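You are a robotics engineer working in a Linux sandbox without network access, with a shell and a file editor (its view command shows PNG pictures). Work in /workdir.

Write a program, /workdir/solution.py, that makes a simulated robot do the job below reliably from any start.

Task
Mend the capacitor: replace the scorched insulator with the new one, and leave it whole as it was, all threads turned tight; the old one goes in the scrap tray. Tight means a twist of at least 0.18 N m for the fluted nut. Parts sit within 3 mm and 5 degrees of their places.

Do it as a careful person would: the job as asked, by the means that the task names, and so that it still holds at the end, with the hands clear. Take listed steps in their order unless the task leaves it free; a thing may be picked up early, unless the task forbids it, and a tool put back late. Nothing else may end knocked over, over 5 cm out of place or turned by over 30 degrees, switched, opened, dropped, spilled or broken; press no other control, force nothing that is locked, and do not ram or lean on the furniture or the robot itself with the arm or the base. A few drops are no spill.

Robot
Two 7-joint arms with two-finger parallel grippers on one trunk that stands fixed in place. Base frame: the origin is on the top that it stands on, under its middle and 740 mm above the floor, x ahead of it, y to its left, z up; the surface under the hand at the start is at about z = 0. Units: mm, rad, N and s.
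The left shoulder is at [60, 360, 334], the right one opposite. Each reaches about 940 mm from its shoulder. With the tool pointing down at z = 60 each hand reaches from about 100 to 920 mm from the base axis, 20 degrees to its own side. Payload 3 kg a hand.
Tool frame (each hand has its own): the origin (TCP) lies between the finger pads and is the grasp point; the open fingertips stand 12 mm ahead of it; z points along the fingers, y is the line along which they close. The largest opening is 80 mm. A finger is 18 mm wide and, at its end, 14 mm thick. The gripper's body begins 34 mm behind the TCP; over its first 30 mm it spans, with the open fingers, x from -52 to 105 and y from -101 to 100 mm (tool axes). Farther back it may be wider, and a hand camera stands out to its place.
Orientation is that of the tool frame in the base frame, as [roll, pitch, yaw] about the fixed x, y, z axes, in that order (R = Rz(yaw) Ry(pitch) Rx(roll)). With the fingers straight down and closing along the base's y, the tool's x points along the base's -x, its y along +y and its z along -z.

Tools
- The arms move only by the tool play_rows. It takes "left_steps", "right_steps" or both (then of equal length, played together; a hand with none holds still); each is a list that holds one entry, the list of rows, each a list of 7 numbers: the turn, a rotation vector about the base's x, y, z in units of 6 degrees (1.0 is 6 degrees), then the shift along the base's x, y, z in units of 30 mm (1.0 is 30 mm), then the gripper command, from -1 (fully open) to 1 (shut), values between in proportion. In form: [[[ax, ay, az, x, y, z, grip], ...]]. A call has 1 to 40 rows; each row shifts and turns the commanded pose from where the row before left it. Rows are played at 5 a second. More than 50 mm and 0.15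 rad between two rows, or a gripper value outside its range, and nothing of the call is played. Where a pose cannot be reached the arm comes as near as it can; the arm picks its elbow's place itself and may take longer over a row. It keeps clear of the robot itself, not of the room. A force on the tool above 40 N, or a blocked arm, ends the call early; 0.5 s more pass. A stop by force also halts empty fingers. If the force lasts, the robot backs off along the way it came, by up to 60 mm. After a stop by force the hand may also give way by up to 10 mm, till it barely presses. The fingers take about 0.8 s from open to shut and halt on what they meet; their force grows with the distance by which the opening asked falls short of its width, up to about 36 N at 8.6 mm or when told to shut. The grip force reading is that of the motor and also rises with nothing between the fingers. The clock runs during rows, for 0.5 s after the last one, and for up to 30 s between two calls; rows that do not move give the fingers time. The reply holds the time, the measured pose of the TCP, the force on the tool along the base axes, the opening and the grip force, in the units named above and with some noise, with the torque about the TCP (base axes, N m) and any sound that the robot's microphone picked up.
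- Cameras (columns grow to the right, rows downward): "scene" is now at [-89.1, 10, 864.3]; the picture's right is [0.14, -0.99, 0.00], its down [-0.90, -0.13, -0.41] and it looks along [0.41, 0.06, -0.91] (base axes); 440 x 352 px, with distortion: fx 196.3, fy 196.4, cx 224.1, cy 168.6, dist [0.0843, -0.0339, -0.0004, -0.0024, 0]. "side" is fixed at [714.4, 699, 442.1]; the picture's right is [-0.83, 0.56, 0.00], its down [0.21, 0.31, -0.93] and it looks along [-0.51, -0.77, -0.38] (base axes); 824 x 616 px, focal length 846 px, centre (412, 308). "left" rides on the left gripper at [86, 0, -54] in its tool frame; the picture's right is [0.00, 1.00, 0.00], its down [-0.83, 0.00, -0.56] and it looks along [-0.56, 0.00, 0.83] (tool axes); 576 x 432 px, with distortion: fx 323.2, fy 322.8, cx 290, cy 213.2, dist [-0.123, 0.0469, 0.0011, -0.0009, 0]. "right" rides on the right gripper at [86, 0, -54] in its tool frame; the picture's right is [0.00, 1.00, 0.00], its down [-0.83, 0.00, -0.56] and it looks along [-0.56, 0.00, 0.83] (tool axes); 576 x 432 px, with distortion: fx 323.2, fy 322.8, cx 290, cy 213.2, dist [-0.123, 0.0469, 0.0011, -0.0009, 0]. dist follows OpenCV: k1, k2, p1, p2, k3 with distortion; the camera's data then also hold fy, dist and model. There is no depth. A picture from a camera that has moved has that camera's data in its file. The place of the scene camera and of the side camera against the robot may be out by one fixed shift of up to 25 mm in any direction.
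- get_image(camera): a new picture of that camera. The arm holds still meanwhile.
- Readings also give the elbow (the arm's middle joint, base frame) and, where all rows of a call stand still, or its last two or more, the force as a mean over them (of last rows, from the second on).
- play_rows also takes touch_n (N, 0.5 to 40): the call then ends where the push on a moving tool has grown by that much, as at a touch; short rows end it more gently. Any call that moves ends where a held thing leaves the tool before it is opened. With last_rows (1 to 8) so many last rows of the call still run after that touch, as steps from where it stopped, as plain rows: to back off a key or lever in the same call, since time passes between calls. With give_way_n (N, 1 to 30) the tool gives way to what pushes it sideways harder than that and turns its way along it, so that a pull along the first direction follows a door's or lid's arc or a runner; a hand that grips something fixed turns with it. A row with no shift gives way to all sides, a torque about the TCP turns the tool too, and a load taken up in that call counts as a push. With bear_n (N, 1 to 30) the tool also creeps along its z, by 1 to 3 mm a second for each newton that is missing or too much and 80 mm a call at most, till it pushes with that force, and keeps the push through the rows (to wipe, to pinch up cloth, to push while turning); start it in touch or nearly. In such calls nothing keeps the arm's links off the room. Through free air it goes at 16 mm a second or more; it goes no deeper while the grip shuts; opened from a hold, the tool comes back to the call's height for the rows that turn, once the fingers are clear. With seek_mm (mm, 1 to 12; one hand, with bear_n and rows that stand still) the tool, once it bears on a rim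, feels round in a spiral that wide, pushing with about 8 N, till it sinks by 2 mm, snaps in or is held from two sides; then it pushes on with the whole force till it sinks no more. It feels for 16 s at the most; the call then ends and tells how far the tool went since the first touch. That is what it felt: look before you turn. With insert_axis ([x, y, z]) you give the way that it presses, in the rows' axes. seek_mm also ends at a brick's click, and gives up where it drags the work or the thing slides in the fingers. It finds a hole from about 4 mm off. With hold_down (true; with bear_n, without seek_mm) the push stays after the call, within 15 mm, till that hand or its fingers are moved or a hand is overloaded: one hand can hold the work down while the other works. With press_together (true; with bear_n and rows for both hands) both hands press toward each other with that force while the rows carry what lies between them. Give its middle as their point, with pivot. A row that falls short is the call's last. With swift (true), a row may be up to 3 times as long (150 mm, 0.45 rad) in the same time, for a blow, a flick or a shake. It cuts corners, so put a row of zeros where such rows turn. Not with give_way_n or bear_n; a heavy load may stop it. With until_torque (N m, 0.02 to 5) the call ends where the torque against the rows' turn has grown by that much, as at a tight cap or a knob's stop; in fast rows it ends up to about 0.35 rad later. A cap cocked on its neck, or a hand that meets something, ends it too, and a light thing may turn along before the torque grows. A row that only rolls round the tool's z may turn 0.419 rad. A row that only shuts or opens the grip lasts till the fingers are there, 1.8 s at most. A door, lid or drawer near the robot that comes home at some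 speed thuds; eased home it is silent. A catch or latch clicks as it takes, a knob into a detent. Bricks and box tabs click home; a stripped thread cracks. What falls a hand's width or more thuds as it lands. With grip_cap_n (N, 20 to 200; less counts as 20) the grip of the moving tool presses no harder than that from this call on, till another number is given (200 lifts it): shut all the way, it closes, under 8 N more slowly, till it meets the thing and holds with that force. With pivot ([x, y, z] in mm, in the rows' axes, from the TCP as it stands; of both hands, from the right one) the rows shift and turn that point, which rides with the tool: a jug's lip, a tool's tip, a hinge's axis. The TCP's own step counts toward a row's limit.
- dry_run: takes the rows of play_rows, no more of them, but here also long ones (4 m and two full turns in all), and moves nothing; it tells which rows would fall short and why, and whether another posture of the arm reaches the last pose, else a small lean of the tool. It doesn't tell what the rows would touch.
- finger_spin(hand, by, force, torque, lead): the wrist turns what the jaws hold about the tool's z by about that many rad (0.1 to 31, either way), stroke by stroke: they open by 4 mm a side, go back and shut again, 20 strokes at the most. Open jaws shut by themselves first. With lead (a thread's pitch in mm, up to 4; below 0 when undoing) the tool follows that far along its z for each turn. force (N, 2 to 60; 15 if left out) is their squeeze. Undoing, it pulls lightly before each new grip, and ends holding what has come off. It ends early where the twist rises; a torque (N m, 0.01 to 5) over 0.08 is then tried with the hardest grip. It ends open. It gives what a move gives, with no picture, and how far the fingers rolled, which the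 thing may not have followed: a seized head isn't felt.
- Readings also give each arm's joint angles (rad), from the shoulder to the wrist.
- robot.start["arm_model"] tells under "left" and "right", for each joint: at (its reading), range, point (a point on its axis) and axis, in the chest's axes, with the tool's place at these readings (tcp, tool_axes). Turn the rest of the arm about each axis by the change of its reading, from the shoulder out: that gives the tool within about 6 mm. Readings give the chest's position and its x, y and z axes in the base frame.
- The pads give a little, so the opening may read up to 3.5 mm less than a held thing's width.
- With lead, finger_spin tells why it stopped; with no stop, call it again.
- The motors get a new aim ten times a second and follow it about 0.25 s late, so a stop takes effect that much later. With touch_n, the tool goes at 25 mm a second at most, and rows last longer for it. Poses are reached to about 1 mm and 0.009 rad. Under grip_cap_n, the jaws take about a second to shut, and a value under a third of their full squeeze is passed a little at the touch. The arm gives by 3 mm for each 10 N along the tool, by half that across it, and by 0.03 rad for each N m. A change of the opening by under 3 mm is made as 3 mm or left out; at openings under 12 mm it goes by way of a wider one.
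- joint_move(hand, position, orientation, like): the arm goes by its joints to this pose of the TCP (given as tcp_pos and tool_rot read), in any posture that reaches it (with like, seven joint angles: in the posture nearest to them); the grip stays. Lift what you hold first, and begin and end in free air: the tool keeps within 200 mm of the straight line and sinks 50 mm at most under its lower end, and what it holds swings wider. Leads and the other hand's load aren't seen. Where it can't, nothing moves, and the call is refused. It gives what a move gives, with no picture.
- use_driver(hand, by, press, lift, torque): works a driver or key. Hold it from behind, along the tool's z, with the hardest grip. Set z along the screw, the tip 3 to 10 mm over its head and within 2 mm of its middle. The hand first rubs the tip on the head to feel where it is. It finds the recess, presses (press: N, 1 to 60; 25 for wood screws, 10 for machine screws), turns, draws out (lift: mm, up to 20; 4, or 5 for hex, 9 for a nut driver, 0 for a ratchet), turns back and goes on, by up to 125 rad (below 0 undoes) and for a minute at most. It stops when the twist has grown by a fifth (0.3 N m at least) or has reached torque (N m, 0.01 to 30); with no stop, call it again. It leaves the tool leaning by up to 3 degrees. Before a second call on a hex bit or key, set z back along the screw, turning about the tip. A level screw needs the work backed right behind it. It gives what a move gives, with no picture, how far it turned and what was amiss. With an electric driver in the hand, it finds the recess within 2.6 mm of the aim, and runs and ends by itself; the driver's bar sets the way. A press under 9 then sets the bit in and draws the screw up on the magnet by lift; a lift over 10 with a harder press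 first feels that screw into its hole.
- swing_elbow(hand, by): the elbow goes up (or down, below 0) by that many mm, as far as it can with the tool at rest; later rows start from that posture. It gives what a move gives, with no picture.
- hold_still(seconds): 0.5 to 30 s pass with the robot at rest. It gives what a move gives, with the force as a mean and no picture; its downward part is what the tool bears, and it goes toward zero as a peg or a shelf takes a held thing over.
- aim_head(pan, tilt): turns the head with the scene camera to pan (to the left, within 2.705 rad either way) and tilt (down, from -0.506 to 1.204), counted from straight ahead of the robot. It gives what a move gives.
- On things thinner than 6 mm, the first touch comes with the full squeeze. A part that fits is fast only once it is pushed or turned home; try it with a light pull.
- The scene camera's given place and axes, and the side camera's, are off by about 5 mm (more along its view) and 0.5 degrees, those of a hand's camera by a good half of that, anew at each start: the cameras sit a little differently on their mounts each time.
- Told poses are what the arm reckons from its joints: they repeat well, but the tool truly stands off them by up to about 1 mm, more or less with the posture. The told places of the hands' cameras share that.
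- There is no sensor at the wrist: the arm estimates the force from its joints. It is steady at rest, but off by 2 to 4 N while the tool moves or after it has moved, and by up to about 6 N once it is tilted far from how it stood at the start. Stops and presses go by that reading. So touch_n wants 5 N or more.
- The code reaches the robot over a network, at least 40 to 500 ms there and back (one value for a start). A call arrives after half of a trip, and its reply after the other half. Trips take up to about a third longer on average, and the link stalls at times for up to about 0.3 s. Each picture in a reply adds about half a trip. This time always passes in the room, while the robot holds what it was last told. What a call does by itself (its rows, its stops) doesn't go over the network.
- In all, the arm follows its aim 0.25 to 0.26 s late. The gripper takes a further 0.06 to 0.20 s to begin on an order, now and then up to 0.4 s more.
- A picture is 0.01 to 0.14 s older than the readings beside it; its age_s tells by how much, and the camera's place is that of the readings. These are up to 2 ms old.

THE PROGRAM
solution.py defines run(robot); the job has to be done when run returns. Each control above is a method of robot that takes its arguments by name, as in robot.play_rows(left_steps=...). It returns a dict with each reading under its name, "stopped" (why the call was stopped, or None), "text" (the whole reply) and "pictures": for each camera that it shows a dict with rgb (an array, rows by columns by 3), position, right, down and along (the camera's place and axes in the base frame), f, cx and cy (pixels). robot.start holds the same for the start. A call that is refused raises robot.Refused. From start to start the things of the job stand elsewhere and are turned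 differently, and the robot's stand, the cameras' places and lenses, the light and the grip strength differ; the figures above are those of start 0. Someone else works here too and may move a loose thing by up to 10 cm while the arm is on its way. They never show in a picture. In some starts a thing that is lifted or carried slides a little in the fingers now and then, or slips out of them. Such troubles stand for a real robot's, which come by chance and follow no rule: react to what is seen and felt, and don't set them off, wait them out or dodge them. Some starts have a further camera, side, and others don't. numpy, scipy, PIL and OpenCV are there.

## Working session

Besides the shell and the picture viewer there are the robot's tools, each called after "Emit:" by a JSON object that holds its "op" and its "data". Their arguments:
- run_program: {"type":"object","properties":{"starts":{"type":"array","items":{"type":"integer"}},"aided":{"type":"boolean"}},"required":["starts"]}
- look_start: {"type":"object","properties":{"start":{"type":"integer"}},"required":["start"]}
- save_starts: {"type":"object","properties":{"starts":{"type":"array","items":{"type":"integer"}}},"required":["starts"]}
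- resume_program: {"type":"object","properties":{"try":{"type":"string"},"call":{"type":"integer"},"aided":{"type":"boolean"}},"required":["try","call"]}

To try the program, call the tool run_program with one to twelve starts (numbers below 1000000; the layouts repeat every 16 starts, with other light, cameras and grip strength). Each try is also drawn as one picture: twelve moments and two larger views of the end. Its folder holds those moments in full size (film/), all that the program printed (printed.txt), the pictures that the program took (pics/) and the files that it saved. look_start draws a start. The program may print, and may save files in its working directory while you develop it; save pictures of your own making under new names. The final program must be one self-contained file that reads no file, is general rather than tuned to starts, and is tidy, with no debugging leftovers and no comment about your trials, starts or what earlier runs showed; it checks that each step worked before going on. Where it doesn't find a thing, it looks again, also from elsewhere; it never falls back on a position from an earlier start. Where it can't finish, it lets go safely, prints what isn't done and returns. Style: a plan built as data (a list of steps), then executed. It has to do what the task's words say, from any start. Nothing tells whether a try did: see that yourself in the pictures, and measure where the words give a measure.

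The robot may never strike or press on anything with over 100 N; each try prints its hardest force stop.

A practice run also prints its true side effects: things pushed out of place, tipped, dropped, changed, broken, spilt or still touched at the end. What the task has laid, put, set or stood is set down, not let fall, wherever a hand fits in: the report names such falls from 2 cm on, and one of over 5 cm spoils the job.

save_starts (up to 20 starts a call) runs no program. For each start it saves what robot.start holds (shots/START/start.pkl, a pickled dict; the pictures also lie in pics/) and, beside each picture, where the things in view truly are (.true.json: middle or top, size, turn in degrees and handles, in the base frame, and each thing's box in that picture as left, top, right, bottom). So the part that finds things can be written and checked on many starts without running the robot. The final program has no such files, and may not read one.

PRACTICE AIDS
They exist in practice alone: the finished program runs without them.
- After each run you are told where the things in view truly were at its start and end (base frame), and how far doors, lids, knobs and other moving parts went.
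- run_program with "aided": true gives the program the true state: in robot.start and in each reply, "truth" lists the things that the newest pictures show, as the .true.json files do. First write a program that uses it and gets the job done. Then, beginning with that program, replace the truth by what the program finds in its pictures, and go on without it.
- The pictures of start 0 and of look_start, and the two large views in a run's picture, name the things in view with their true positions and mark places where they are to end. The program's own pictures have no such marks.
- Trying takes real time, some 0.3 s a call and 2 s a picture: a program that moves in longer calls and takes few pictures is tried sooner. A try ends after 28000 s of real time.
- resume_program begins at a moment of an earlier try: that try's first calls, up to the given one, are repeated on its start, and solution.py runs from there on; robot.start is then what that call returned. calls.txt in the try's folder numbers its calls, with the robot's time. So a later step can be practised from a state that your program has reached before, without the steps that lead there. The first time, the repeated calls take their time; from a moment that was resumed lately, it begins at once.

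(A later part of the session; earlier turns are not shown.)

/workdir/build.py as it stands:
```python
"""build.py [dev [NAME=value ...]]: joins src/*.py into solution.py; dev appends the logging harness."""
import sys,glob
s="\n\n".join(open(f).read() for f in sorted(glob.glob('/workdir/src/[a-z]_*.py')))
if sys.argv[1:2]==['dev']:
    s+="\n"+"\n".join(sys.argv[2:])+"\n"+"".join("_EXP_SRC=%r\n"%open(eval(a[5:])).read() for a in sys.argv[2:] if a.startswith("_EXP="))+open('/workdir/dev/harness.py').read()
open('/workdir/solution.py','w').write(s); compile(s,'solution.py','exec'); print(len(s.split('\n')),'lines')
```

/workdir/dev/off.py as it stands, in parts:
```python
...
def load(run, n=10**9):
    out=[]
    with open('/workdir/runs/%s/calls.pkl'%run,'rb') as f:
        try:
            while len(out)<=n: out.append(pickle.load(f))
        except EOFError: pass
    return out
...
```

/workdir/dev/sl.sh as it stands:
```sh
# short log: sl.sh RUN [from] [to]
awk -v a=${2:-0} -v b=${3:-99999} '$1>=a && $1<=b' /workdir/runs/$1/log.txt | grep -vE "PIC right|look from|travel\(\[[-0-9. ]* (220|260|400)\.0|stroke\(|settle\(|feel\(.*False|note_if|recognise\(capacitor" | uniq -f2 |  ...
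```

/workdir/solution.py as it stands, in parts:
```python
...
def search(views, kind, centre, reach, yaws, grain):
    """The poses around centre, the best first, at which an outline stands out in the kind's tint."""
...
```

Emit:
{"op": "run_program", "data": {"starts": [408,402,410,411], "aided": true}}

```text
start 408: the program ran to its end; ended at 1155 s after 714 calls; force stops 1, the hardest at 40 N; side effects: none; picture: runs/046_start408/film.png
truly, at the start (base frame, mm): capacitor chassis middle [283.0, 87.0, 46.0], turned -67.0 degrees; stand-off middle [264.0, 133.0, 28.0], turned -67.0 degrees; stand-off middle [302.0, 41.0, 28.0], turned -67.0 degrees; lower plate middle [283.0, 87.0, 45.0], turned -67.0 degrees; new insulator middle [110.0, -142.0, 25.0], turned -111.0 degrees; terminal plate middle [283.0, 87.0, 72.0], turned -67.0 degrees; clamp bridge middle [283.0, 87.0, 64.0], turned -67.0 degrees; fluted nut middle [264.0, 133.0, 76.0], turned -67.0 degrees; fluted nut middle [302.0, 41.0, 76.0], turned -67.0 degrees; scorched insulator middle [283.0, 87.0, 50.0], turned -67.0 degrees; scrap top [397.0, -231.0, 4.0], turned -109.0 degrees; leaflet middle [531.0, 149.0, 133.0], turned -91.0 degrees; scrap tray middle [397.0, -231.0, 18.0], turned -109.0 degrees; spares carton middle [650.0, 550.0, 85.0], turned -93.0 degrees; plate rest middle [240.0, 300.0, 11.0], turned -90.0 degrees
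truly, at the end (base frame, mm): capacitor chassis middle [283.0, 85.0, 46.0], turned -68.0 degrees; stand-off middle [264.0, 132.0, 28.0], turned -68.0 degrees; stand-off middle [302.0, 39.0, 28.0], turned -68.0 degrees; lower plate middle [282.0, 86.0, 45.0], turned -67.0 degrees; new insulator middle [283.0, 85.0, 50.0], turned -68.0 degrees; terminal plate middle [283.0, 85.0, 72.0], turned -68.0 degrees; clamp bridge middle [283.0, 84.0, 64.0], turned -68.0 degrees; fluted nut middle [264.0, 132.0, 76.0], turned -59.0 degrees; fluted nut middle [302.0, 39.0, 76.0], turned 2.0 degrees; scorched insulator middle [399.0, -229.0, 7.0], turned -109.0 degrees; scrap top [397.0, -231.0, 4.0], turned -109.0 degrees; leaflet middle [531.0, 149.0, 133.0], turned -91.0 degrees; plate rest middle [240.0, 300.0, 11.0], turned -90.0 degrees; insulator rest middle [110.0, -142.0, 11.0], turned -111.0 degrees; scrap tray middle [397.0, -231.0, 18.0], turned -109.0 degrees
scrap scorched insulator: the scorched insulator slipped out of the fingers
The capacitor is mended and the scorched insulator lies in the scrap tray.
calls 714 clock 1154 real 1730

start 402: the program ran to its end; ended at 1128 s after 680 calls; force stops 0; side effects: none; picture: runs/046_start402/film.png
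truly, at the start (base frame, mm): capacitor chassis middle [275.0, 159.0, 46.0], turned -32.0 degrees; stand-off middle [232.0, 185.0, 28.0], turned -32.0 degrees; stand-off middle [317.0, 133.0, 28.0], turned -32.0 degrees; new insulator middle [133.0, -87.0, 25.0], turned -75.0 degrees; terminal plate middle [275.0, 159.0, 72.0], turned -32.0 degrees; clamp bridge middle [275.0, 159.0, 64.0], turned -32.0 degrees; fluted nut middle [232.0, 185.0, 76.0], turned -32.0 degrees; fluted nut middle [317.0, 133.0, 76.0], turned -32.0 degrees; scorched insulator middle [275.0, 159.0, 50.0], turned -32.0 degrees; scrap top [314.0, -101.0, 4.0], turned -113.0 degrees; leaflet middle [585.0, 149.0, 133.0], turned -103.0 degrees; plate rest middle [240.0, 400.0, 11.0], turned -90.0 degrees; scrap tray middle [314.0, -101.0, 18.0], turned -113.0 degrees
truly, at the end (base frame, mm): capacitor chassis middle [275.0, 158.0, 46.0], turned -32.0 degrees; stand-off middle [232.0, 184.0, 28.0], turned -32.0 degrees; stand-off middle [317.0, 132.0, 28.0], turned -32.0 degrees; new insulator middle [275.0, 158.0, 50.0], turned -32.0 degrees; terminal plate middle [275.0, 158.0, 72.0], turned -32.0 degrees; clamp bridge middle [274.0, 158.0, 64.0], turned -32.0 degrees; fluted nut middle [232.0, 185.0, 76.0], turned 80.0 degrees; fluted nut middle [317.0, 132.0, 76.0], turned -11.0 degrees; scorched insulator middle [320.0, -98.0, 7.0], turned -114.0 degrees; scrap top [317.0, -101.0, 4.0], turned -114.0 degrees; leaflet middle [585.0, 149.0, 133.0], turned -103.0 degrees; scrap tray middle [317.0, -101.0, 18.0], turned -114.0 degrees; plate rest middle [240.0, 400.0, 11.0], turned -90.0 degrees; insulator rest middle [133.0, -87.0, 11.0], turned -75.0 degrees
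The capacitor is mended and the scorched insulator lies in the scrap tray.
calls 680 clock 1128 real 1826

start 410: the program ran to its end; ended at 1093 s after 704 calls; force stops 0; side effects: none; picture: runs/046_start410/film.png
truly, at the start (base frame, mm): capacitor chassis middle [225.0, 221.0, 46.0], turned -90.0 degrees; stand-off middle [225.0, 271.0, 28.0], turned -90.0 degrees; stand-off middle [224.0, 171.0, 28.0], turned -90.0 degrees; new insulator middle [125.0, -9.0, 25.0], turned -82.0 degrees; terminal plate middle [225.0, 221.0, 72.0], turned -90.0 degrees; clamp bridge middle [225.0, 221.0, 64.0], turned -90.0 degrees; fluted nut middle [225.0, 271.0, 76.0], turned -90.0 degrees; fluted nut middle [224.0, 171.0, 76.0], turned -90.0 degrees; scorched insulator middle [225.0, 221.0, 50.0], turned -90.0 degrees; scrap top [386.0, 3.0, 4.0], turned -95.0 degrees; leaflet middle [569.0, 210.0, 133.0], turned -92.0 degrees; plate rest middle [240.0, 500.0, 11.0], turned -90.0 degrees; scrap tray middle [386.0, 3.0, 18.0], turned -95.0 degrees; spares carton middle [650.0, 750.0, 85.0], turned -93.0 degrees
truly, at the end (base frame, mm): capacitor chassis middle [228.0, 218.0, 46.0], turned -90.0 degrees; stand-off middle [228.0, 268.0, 28.0], turned -90.0 degrees; stand-off middle [228.0, 168.0, 28.0], turned -90.0 degrees; new insulator middle [228.0, 217.0, 50.0], turned -90.0 degrees; terminal plate middle [227.0, 218.0, 72.0], turned -91.0 degrees; clamp bridge middle [228.0, 217.0, 64.0], turned -90.0 degrees; fluted nut middle [228.0, 268.0, 76.0], turned -125.0 degrees; fluted nut middle [228.0, 168.0, 76.0], turned -68.0 degrees; scorched insulator middle [388.0, -2.0, 7.0], turned -94.0 degrees; scrap top [387.0, 4.0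, 4.0], turned -95.0 degrees; insulator rest middle [125.0, -9.0, 11.0], turned -82.0 degrees; scrap tray middle [387.0, 4.0, 18.0], turned -95.0 degrees; leaflet middle [569.0, 210.0, 133.0], turned -92.0 degrees
The capacitor is mended and the scorched insulator lies in the scrap tray.
calls 704 clock 1093 real 1729

start 411: the program ran to its end; ended at 1039 s after 677 calls; force stops 0; side effects: none; picture: runs/046_start411/film.png
truly, at the start (base frame, mm): capacitor chassis middle [233.0, 265.0, 46.0], turned -109.0 degrees; stand-off middle [250.0, 312.0, 28.0], turned -109.0 degrees; stand-off middle [217.0, 218.0, 28.0], turned -109.0 degrees; new insulator middle [154.0, -14.0, 25.0], turned -87.0 degrees; terminal plate middle [233.0, 265.0, 72.0], turned -109.0 degrees; clamp bridge middle [233.0, 265.0, 64.0], turned -109.0 degrees; fluted nut middle [250.0, 312.0, 76.0], turned -109.0 degrees; fluted nut middle [217.0, 218.0, 76.0], turned -109.0 degrees; scorched insulator middle [233.0, 265.0, 50.0], turned -109.0 degrees; scrap top [299.0, -68.0, 4.0], turned -107.0 degrees; leaflet middle [577.0, 166.0, 133.0], turned -80.0 degrees; plate rest middle [240.0, 500.0, 11.0], turned -90.0 degrees; spares carton middle [650.0, 750.0, 85.0], turned -93.0 degrees
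truly, at the end (base frame, mm): capacitor chassis middle [249.0, 255.0, 46.0], turned -108.0 degrees; stand-off middle [264.0, 303.0, 28.0], turned -108.0 degrees; stand-off middle [233.0, 208.0, 28.0], turned -108.0 degrees; new insulator middle [249.0, 255.0, 50.0], turned -108.0 degrees; terminal plate middle [248.0, 255.0, 72.0], turned -108.0 degrees; clamp bridge middle [248.0, 255.0, 64.0], turned -107.0 degrees; fluted nut middle [264.0, 303.0, 76.0], turned -119.0 degrees; fluted nut middle [233.0, 208.0, 76.0], turned -90.0 degrees; scorched insulator middle [304.0, -67.0, 7.0], turned -108.0 degrees; scrap top [301.0, -69.0, 4.0], turned -107.0 degrees; insulator rest middle [154.0, -14.0, 11.0], turned -87.0 degrees; leaflet middle [577.0, 166.0, 133.0], turned -80.0 degrees; plate rest middle [240.0, 500.0, 11.0], turned -90.0 degrees; scrap tray middle [301.0, -69.0, 18.0], turned -107.0 degrees
The capacitor is mended and the scorched insulator lies in the scrap tray.
calls 677 clock 1038 real 1694
```

```bash
cd /workdir; python3 build.py; cmp solution.py dev/final_045.py && echo same; cat > dev/t44.py <<'EOF'
import pickle,sys,re
for run in sys.argv[1:]:
    C=pickle.load(open(f'/workdir/runs/{run}/calls.pkl','rb')); print('==',run)
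    for n,c in enumerate(C):
        if not isinstance(c,tuple) or not isinstance(c[2],dict): continue
        r=c[2]; t=r.get('text','')
        if c[0]=='finger_spin':
            m=re.search(r"fingers rolled: (-?[\d.]+)",t)
            print(n,'spin by %.2f tq %.2f rolled %s %s'%(c[1]['by'],c[1]['torque'],m and m.group(1),'ROSE' if 'rose to the torque' in t else t.split('\n')[0][:90]),'z',r['right_tcp_pos'][2])
        elif r.get('stopped') and 'as much as was asked' not in t:
            print(n,c[0],{k:v for k,v in c[1].items() if 'steps' not in k},r['stopped'][:200],r['right_tcp_pos'],r['right_ft_force'])
EOF
python3 dev/t44.py 046_start408 046_start402 046_start410 046_start411
```

```text
2081 lines
same
== 046_start408
== 046_start402
== 046_start410
== 046_start411
```

```bash
cd /workdir; sed -n 1,60p dev/harness.py | cut -c1-200; python3 -c "
import pickle
C=pickle.load(open('/workdir/runs/046_start408/calls.pkl','rb')); print(type(C),len(C)); print(type(C[5]),[type(x) for x in C[5]])"
```

```text
# ================================================================ DEV HARNESS (never in the final build)
import pickle as _pk, time as _tm, traceback as _tb, os as _os, glob as _gl
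_REPLAY = globals().get("_REPLAY")      # (folder, number of calls)
_STOP = globals().get("_STOP")
_EXP = globals().get("_EXP")            # file that takes over when the replay ends
class _Takeover(BaseException): pass
_real_run = run
_L = []
_state = dict(clock=0.0, depth=0, truth={}, n=0, log=None, pics=0)

def _log(*a):
    line = "%4d %6.1f %s%s" % (_state["n"], _state["clock"], " " * _state["depth"], " ".join(str(x) for x in a))
    _state["log"].write(line + "\n"); _state["log"].flush()

def _r(x, d=1):
    if isinstance(x, Thing): return x.name
    if isinstance(x, View): return "view"
    if isinstance(x, Arm): return x.side
    if isinstance(x, np.ndarray):
        if x.ndim > 1 or x.size > 12: return "arr%s" % (x.shape,)
        if len(x) == 6 and abs(x[4:]).max() < 0.0005: x = x[:4]
        return "[" + " ".join(("%.1f" if i < 3 else "%.3f") % v for i, v in enumerate(x)) + "]"
    if isinstance(x, (float, np.floating)): return "%.2f" % x
    if isinstance(x, (list, tuple)): return "(" + ",".join(_r(v) for v in x[:5]) + ")"
    return str(x)

class _Spy:
    def __init__(s, robot, old=None):
        s._r, s._old, s.Refused = robot, old or [], robot.Refused
        s.start = s._old[0] if s._old else robot.start
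        s._f = open("calls.pkl", "wb"); s._dump(s.start); s._old = s._old[1:]
    def _dump(s, x):
        _pk.dump(x, s._f); s._f.flush()
    def __getattr__(s, name):
        def call(**k):
            if s._old:
                nm, kk, r = s._old.pop(0)
                if nm != name: raise RuntimeError("replay diverged: %s / %s" % (nm, name))
                if name == "play_rows":
                    key = [q for q in k if q.endswith("_steps")][0]
                    a, b = np.array(k[key]), np.array(kk.get(key, [[[0]]]))
                    if a.shape != b.shape or np.abs(a - b).max() > 0.02: _log("REPLAY DIFFERS", a.shape, b.shape)
                if isinstance(r, dict):
                    r = dict(r); r["pictures"] = {c: dict(p, rgb=cv2.imdecode(p["rgb"], 1)) for c, p in r.get("pictures", {}).items()}
            else:
                if _EXP and not _state.get("taken"): _state["taken"] = 1; raise _Takeover
                try: r = _inject(s._r, k) if name == "play_rows" and _DROP else getattr(s._r, name)(**k)
                except s._r.Refused as e: r = str(e)
            _state["n"] += 1
            if isinstance(r, str):
                s._dump((name, k, r)); _log("REFUSED", name, r); raise s.Refused(r)
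            s._dump((name, k, dict(r, pictures={c: dict(p, rgb=cv2.imencode(".jpg", p["rgb"], [cv2.IMWRITE_JPEG_QUALITY, 100, cv2.IMWRITE_JPEG_SAMPLING_FACTOR, cv2.IMWRITE_JPEG_SAMPLING_FACTOR_444])[1
            _state["clock"] = r.get("clock", _state["clock"])
            if name == "get_image":
                _state["truth"] = r.get("truth") or []; _log("PIC", k["camera"]); _watch()
            if name == "dry_run" and "fall short" in r["text"]: _log("dry:", r["text"].replace("\n", " / ")[:230])
            if name in ("finger_spin", "joint_move") or r.get("stopped") and "as much as" not in r["text"]:
                _log(name.upper(), {q: v for q, v in k.items() if "steps" not in q and name != "joint_move"}, [l for l in r["text"].split("\n") if not l.startswith(("left_", "right_", "chest", "head",
<class 'dict'> 24Traceback (most recent call last):
  File "<string>", line 3, in <module>
    C=pickle.load(open('/workdir/runs/046_start408/calls.pkl','rb')); print(type(C),len(C)); print(type(C[5]),[type(x) for x in C[5]])
                                                                                                        ~^^^
KeyError: 5
```

```bash
cd /workdir; python3 - <<'EOF'
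s=open('dev/t44.py').read()
s=s.replace("C=pickle.load(open(f'/workdir/runs/{run}/calls.pkl','rb'));","C=list(rd(run));")
s=s.replace("for run in sys","""def rd(run):
    f=open(f'/workdir/runs/{run}/calls.pkl','rb')
    while True:
        try: yield pickle.load(f)
        except EOFError: return
for run in sys""")
open('dev/t44.py','w').write(s)
EOF
python3 dev/t44.py 046_start408 046_start402 046_start410 046_start411 | cut -c1-330
```

```text
== 046_start408
141 play_rows {'touch_n': 6.5} stopped in row 7 (right hand): the force on the tool passed its limit at 40 N (the readings are from after the stop); the commanded pose is now the measured one [162.7, 17.3, 14.3] [-0.5, -0.2, 0.7]
305 play_rows {} stopped in row 3 (right hand): the held thing left the tool; the commanded pose is now the measured one [282.4, 84.9, 120.4] [0.7, 0.8, -0.4]
581 spin by 2.00 tq 0.30 rolled 2.007 clock: 900.7 z 84.1
585 spin by 2.00 tq 0.30 rolled 1.082 ROSE z 82.5
593 spin by 2.00 tq 0.30 rolled 0.035 ROSE z 83.3
692 spin by 2.00 tq 0.30 rolled 2.007 clock: 1102.9 z 82.4
697 spin by 2.00 tq 0.30 rolled 0.541 ROSE z 83.2
705 spin by 2.00 tq 0.30 rolled 0.017 ROSE z 83.2
== 046_start402
506 spin by 2.00 tq 0.30 rolled 2.007 clock: 730.9 z 84.0
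510 spin by 2.00 tq 0.30 rolled 1.414 ROSE z 82.5
518 spin by 2.00 tq 0.30 rolled 2.007 clock: 765.9 z 83.1
522 spin by 2.00 tq 0.30 rolled 2.007 clock: 778.7 z 83.4
526 spin by 2.00 tq 0.30 rolled 0.384 ROSE z 83.1
534 spin by 2.00 tq 0.25 rolled 2.007 clock: 819.7 z 83.1
538 spin by 2.00 tq 0.25 rolled 0.0 ROSE z 83.2
639 spin by 2.00 tq 0.30 rolled 2.007 clock: 988.8 z 83.1
643 spin by 2.00 tq 0.30 rolled 2.007 clock: 1019.2 z 83.1
647 spin by 2.00 tq 0.30 rolled 2.007 clock: 1049.9 z 83.1
651 spin by 2.00 tq 0.30 rolled 0.035 ROSE z 83.1
659 spin by 2.00 tq 0.30 rolled 2.007 clock: 1081.4 z 83.1
663 spin by 2.00 tq 0.25 rolled 0.297 ROSE z 83.2
671 spin by 2.00 tq 0.25 rolled 0.017 ROSE z 83.1
== 046_start410
478 play_rows {'bear_n': 8, 'seek_mm': 5} stopped in row 3 (right hand): it sank and bears again, or is held from two sides; the commanded pose is now the measured one [241.4, 250.6, 90.0] [-0.8, 0.2, 1.9]
544 spin by 2.00 tq 0.30 rolled 2.007 clock: 805.0 z 82.0
548 spin by 2.00 tq 0.30 rolled 2.007 clock: 816.7 z 83.3
552 spin by 2.00 tq 0.30 rolled 0.209 ROSE z 83.4
560 spin by 2.00 tq 0.30 rolled 0.384 ROSE z 83.3
592 play_rows {'bear_n': 8, 'seek_mm': 5} stopped in row 3 (right hand): it sank and bears again, or is held from two sides; the commanded pose is now the measured one [242.5, 149.8, 89.7] [-1.3, 2.0, 1.4]
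661 spin by 2.00 tq 0.30 rolled 2.007 clock: 1014.6 z 82.9
665 spin by 2.00 tq 0.30 rolled 0.559 ROSE z 83.0
673 spin by 2.00 tq 0.30 rolled 0.367 ROSE z 83.3
== 046_start411
540 spin by 2.00 tq 0.30 rolled 2.007 clock: 787.7 z 82.3
544 spin by 2.00 tq 0.30 rolled 2.007 clock: 799.7 z 82.6
548 spin by 2.00 tq 0.30 rolled 0.035 ROSE z 82.8
556 spin by 2.00 tq 0.30 rolled 0.297 ROSE z 83.1
656 spin by 2.00 tq 0.30 rolled 2.007 clock: 989.0 z 81.8
660 spin by 2.00 tq 0.30 rolled 0.541 ROSE z 81.9
668 spin by 2.00 tq 0.30 rolled 0.297 ROSE z 82.8
```

```bash
cd /workdir; bash dev/sl.sh 046_start408 132 146 200; python3 - <<'EOF'
import pickle,numpy as np
def rd(run):
    f=open(f'/workdir/runs/{run}/calls.pkl','rb')
    while True:
        try: yield pickle.load(f)
        except EOFError: return
C=list(rd('046_start408'))
for n in range(137,146):
    c=C[n]; r=c[2]
    print(n,c[0],{k:(len(v[0]) if 'steps' in k else v) for k,v in c[1].items()},r.get('clock'),r.get('right_tcp_pos'),r.get('right_tool_rot'),r.get('right_ft_force'),r.get('right_width'),r.get('right_joint angles'),(r.get('stopped') or '')[:80])
print(C[141][2]['text'])
EOF
```

```text
 132  221.9  lift_off(first nut)
 132  221.9   take_up(first nut) -> None hold [-1.8 0.0 -14.0 -0.000 0.003 -0.000] w 24.1 f 41.1
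 134  223.9 check_hold(view) -> True 0.91[-1.8 0.4 -13.9 -0.000 0.001 0.000] hold [-1.8 0.4 -13.9 -0.000 0.001 0.000] TRUE d=[1. 0.] dz=1 dyaw=0 tilt=0
 134  223.9 lay_aside(first nut)
 135  223.9  choose(arr(2059, 6),arr(2059,),lay the first nut aside) -> [162.4 16.9 13.9 2.872 -0.001 -0.000] cheapest 34
 135  223.9  set_down([162.4 16.9 13.9 2.872 -0.001 -0.000],0.00)
 138  230.1   travel([162.4 16.9 43.9 2.872 -0.001 -0.000]) -> None at [162.7 17.3 58.8 2.875 -0.007 0.002] q [0.71, 0.25, 0.48, 2.71, -0.48, 0.24, -1.23]
 139  230.1   check_hold(view) -> True 0.91[-1.8 0.4 -13.9 -0.000 0.001 0.000] hold [-1.8 0.4 -13.9 -0.000 0.001 0.000] TRUE d=[ 0.2 -0.6] dz=-0 dyaw=0 tilt=0
 141  235.2   PLAY_ROWS {'touch_n': 6.5} ["right joints allow a turn about the tool's z of: [3.142, -2.967]", 'stops so far: 1, the hardest at 40 N', 'stopped in row 7 (right hand): the force on the t
 141  235.2   feel(4.90,pace=1.50,force=6.50) -> True at [162.7 17.3 14.3 2.875 -0.007 0.002] F [-0.5, -0.2, 0.7]
 141  235.2   touch_down(13.90) -> 0.40 
 145  240.8 ===== take off second nut real 383 cpu 18
 145  240.8 unscrew(second nut)
 145  240.8  approach(second nut,<bound method Handling.turning_grasps of <<run_path>.Job object at 0x7f6e533978c0>>)
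 146  240.8   choose(arr(321, 6),arr(321,),grip the second nut) -> [302.8 41.1 83.2 2.871] cheapest 19
137 play_rows {'right_steps': 3} 226.7 [264.7, 133.9, 120.5] [3.138, 0.0, 0.991] [-0.3, 0.4, -1.0] 24.1 [0.487, 0.396, 0.668, 2.262, -0.436, 0.607, -2.649] 
138 play_rows {'right_steps': 13} 230.1 [162.7, 17.3, 58.8] [3.14, 0.007, -0.267] [0.0, 0.5, -0.3] 24.1 [0.714, 0.248, 0.478, 2.712, -0.478, 0.236, -1.227] 
139 get_image {'camera': 'right'} None None None None None None 
140 play_rows {'right_steps': 8, 'touch_n': 8.0} 233.1 [162.7, 17.0, 21.2] [3.14, 0.007, -0.265] [1.5, -0.4, -0.2] 24.1 [0.878, 0.38, 0.274, 2.66, -0.675, 0.15, -1.072] 
141 play_rows {'right_steps': 11, 'touch_n': 6.5} 235.2 [162.7, 17.3, 14.3] [3.14, 0.007, -0.267] [-0.5, -0.2, 0.7] 24.1 [0.908, 0.403, 0.241, 2.648, -0.702, 0.136, -1.049] stopped in row 7 (right hand): the force on the tool passed its limit at 40 N (t
142 play_rows {'right_steps': 2} 236.4 [162.7, 17.2, 16.3] [3.14, 0.007, -0.267] [-0.2, -0.4, -0.9] 24.1 [0.899, 0.396, 0.25, 2.651, -0.695, 0.141, -1.054] 
143 play_rows {'right_steps': 1} 237.6 [162.6, 17.2, 16.2] [3.14, 0.007, -0.267] [-0.2, -0.5, -0.9] 38.2 [0.899, 0.396, 0.25, 2.651, -0.695, 0.141, -1.054] 
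144 play_rows {'right_steps': 4, 'touch_n': 12} 239.2 [162.4, 17.2, 32.3] [3.14, 0.007, -0.266] [-0.6, 0.4, -0.8] 38.2 [0.827, 0.342, 0.333, 2.676, -0.632, 0.178, -1.108] 
145 play_rows {'right_steps': 4} 240.8 [162.9, 17.3, 56.6] [3.14, 0.005, -0.267] [0.1, -0.2, -0.6] 38.2 [0.714, 0.26, 0.473, 2.709, -0.504, 0.232, -1.21] 
clock: 235.2
left_tcp_pos: [-352.7, 822.1, 400.1]
left_tool_rot: [3.138, 0.0, -0.839]
left_ft_force: [-1.4, 0.8, 0.3]
left_torque: [-0.18, -0.18, 0.07]
left_width: 80.0
left_finger_force: 0.1
left_joint angles: [-2.222, 0.187, -0.086, 1.653, 0.014, 1.302, -0.007]
left_elbow: [-30.1, 467.0, 628.9]
right_tcp_pos: [162.7, 17.3, 14.3]
right_tool_rot: [3.14, 0.007, -0.267]
right_ft_force: [-0.5, -0.2, 0.7]
right_torque: [0.08, -0.13, 0.05]
right_width: 24.1
right_finger_force: 40.7
right_joint angles: [0.908, 0.403, 0.241, 2.648, -0.702, 0.136, -1.049]
right_elbow: [166.2, -192.0, 593.2]
right joints allow a turn about the tool's z of: [3.142, -2.967]
chest position: [0.0, -0.0, 334.0]
chest axes: [[1.0, 0.0, 0.0], [0.0, 1.0, 0.0], [0.0, 0.0, 1.0]]
stops so far: 1, the hardest at 40 N
stopped in row 7 (right hand): the force on the tool passed its limit at 40 N (the readings are from after the stop); the commanded pose is now the measured one
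```

```bash
cd /workdir; for f in runs/0[34]*/log.txt; do grep -a -o "stops so far: [0-9]*, the hardest at [0-9]* N" $f | tail -1 | sed "s|^|$f |"; done | sed 's/runs\///; s/\/log.txt//' ; ls runs/0[34]*/log.txt | wc -l
```

```text
032_start50 stops so far: 1, the hardest at 40 N
032_start58 stops so far: 3, the hardest at 46 N
034_start206 stops so far: 1, the hardest at 40 N
035_start214 stops so far: 1, the hardest at 40 N
035_start216 stops so far: 1, the hardest at 40 N
046_start408 stops so far: 1, the hardest at 40 N
64
```

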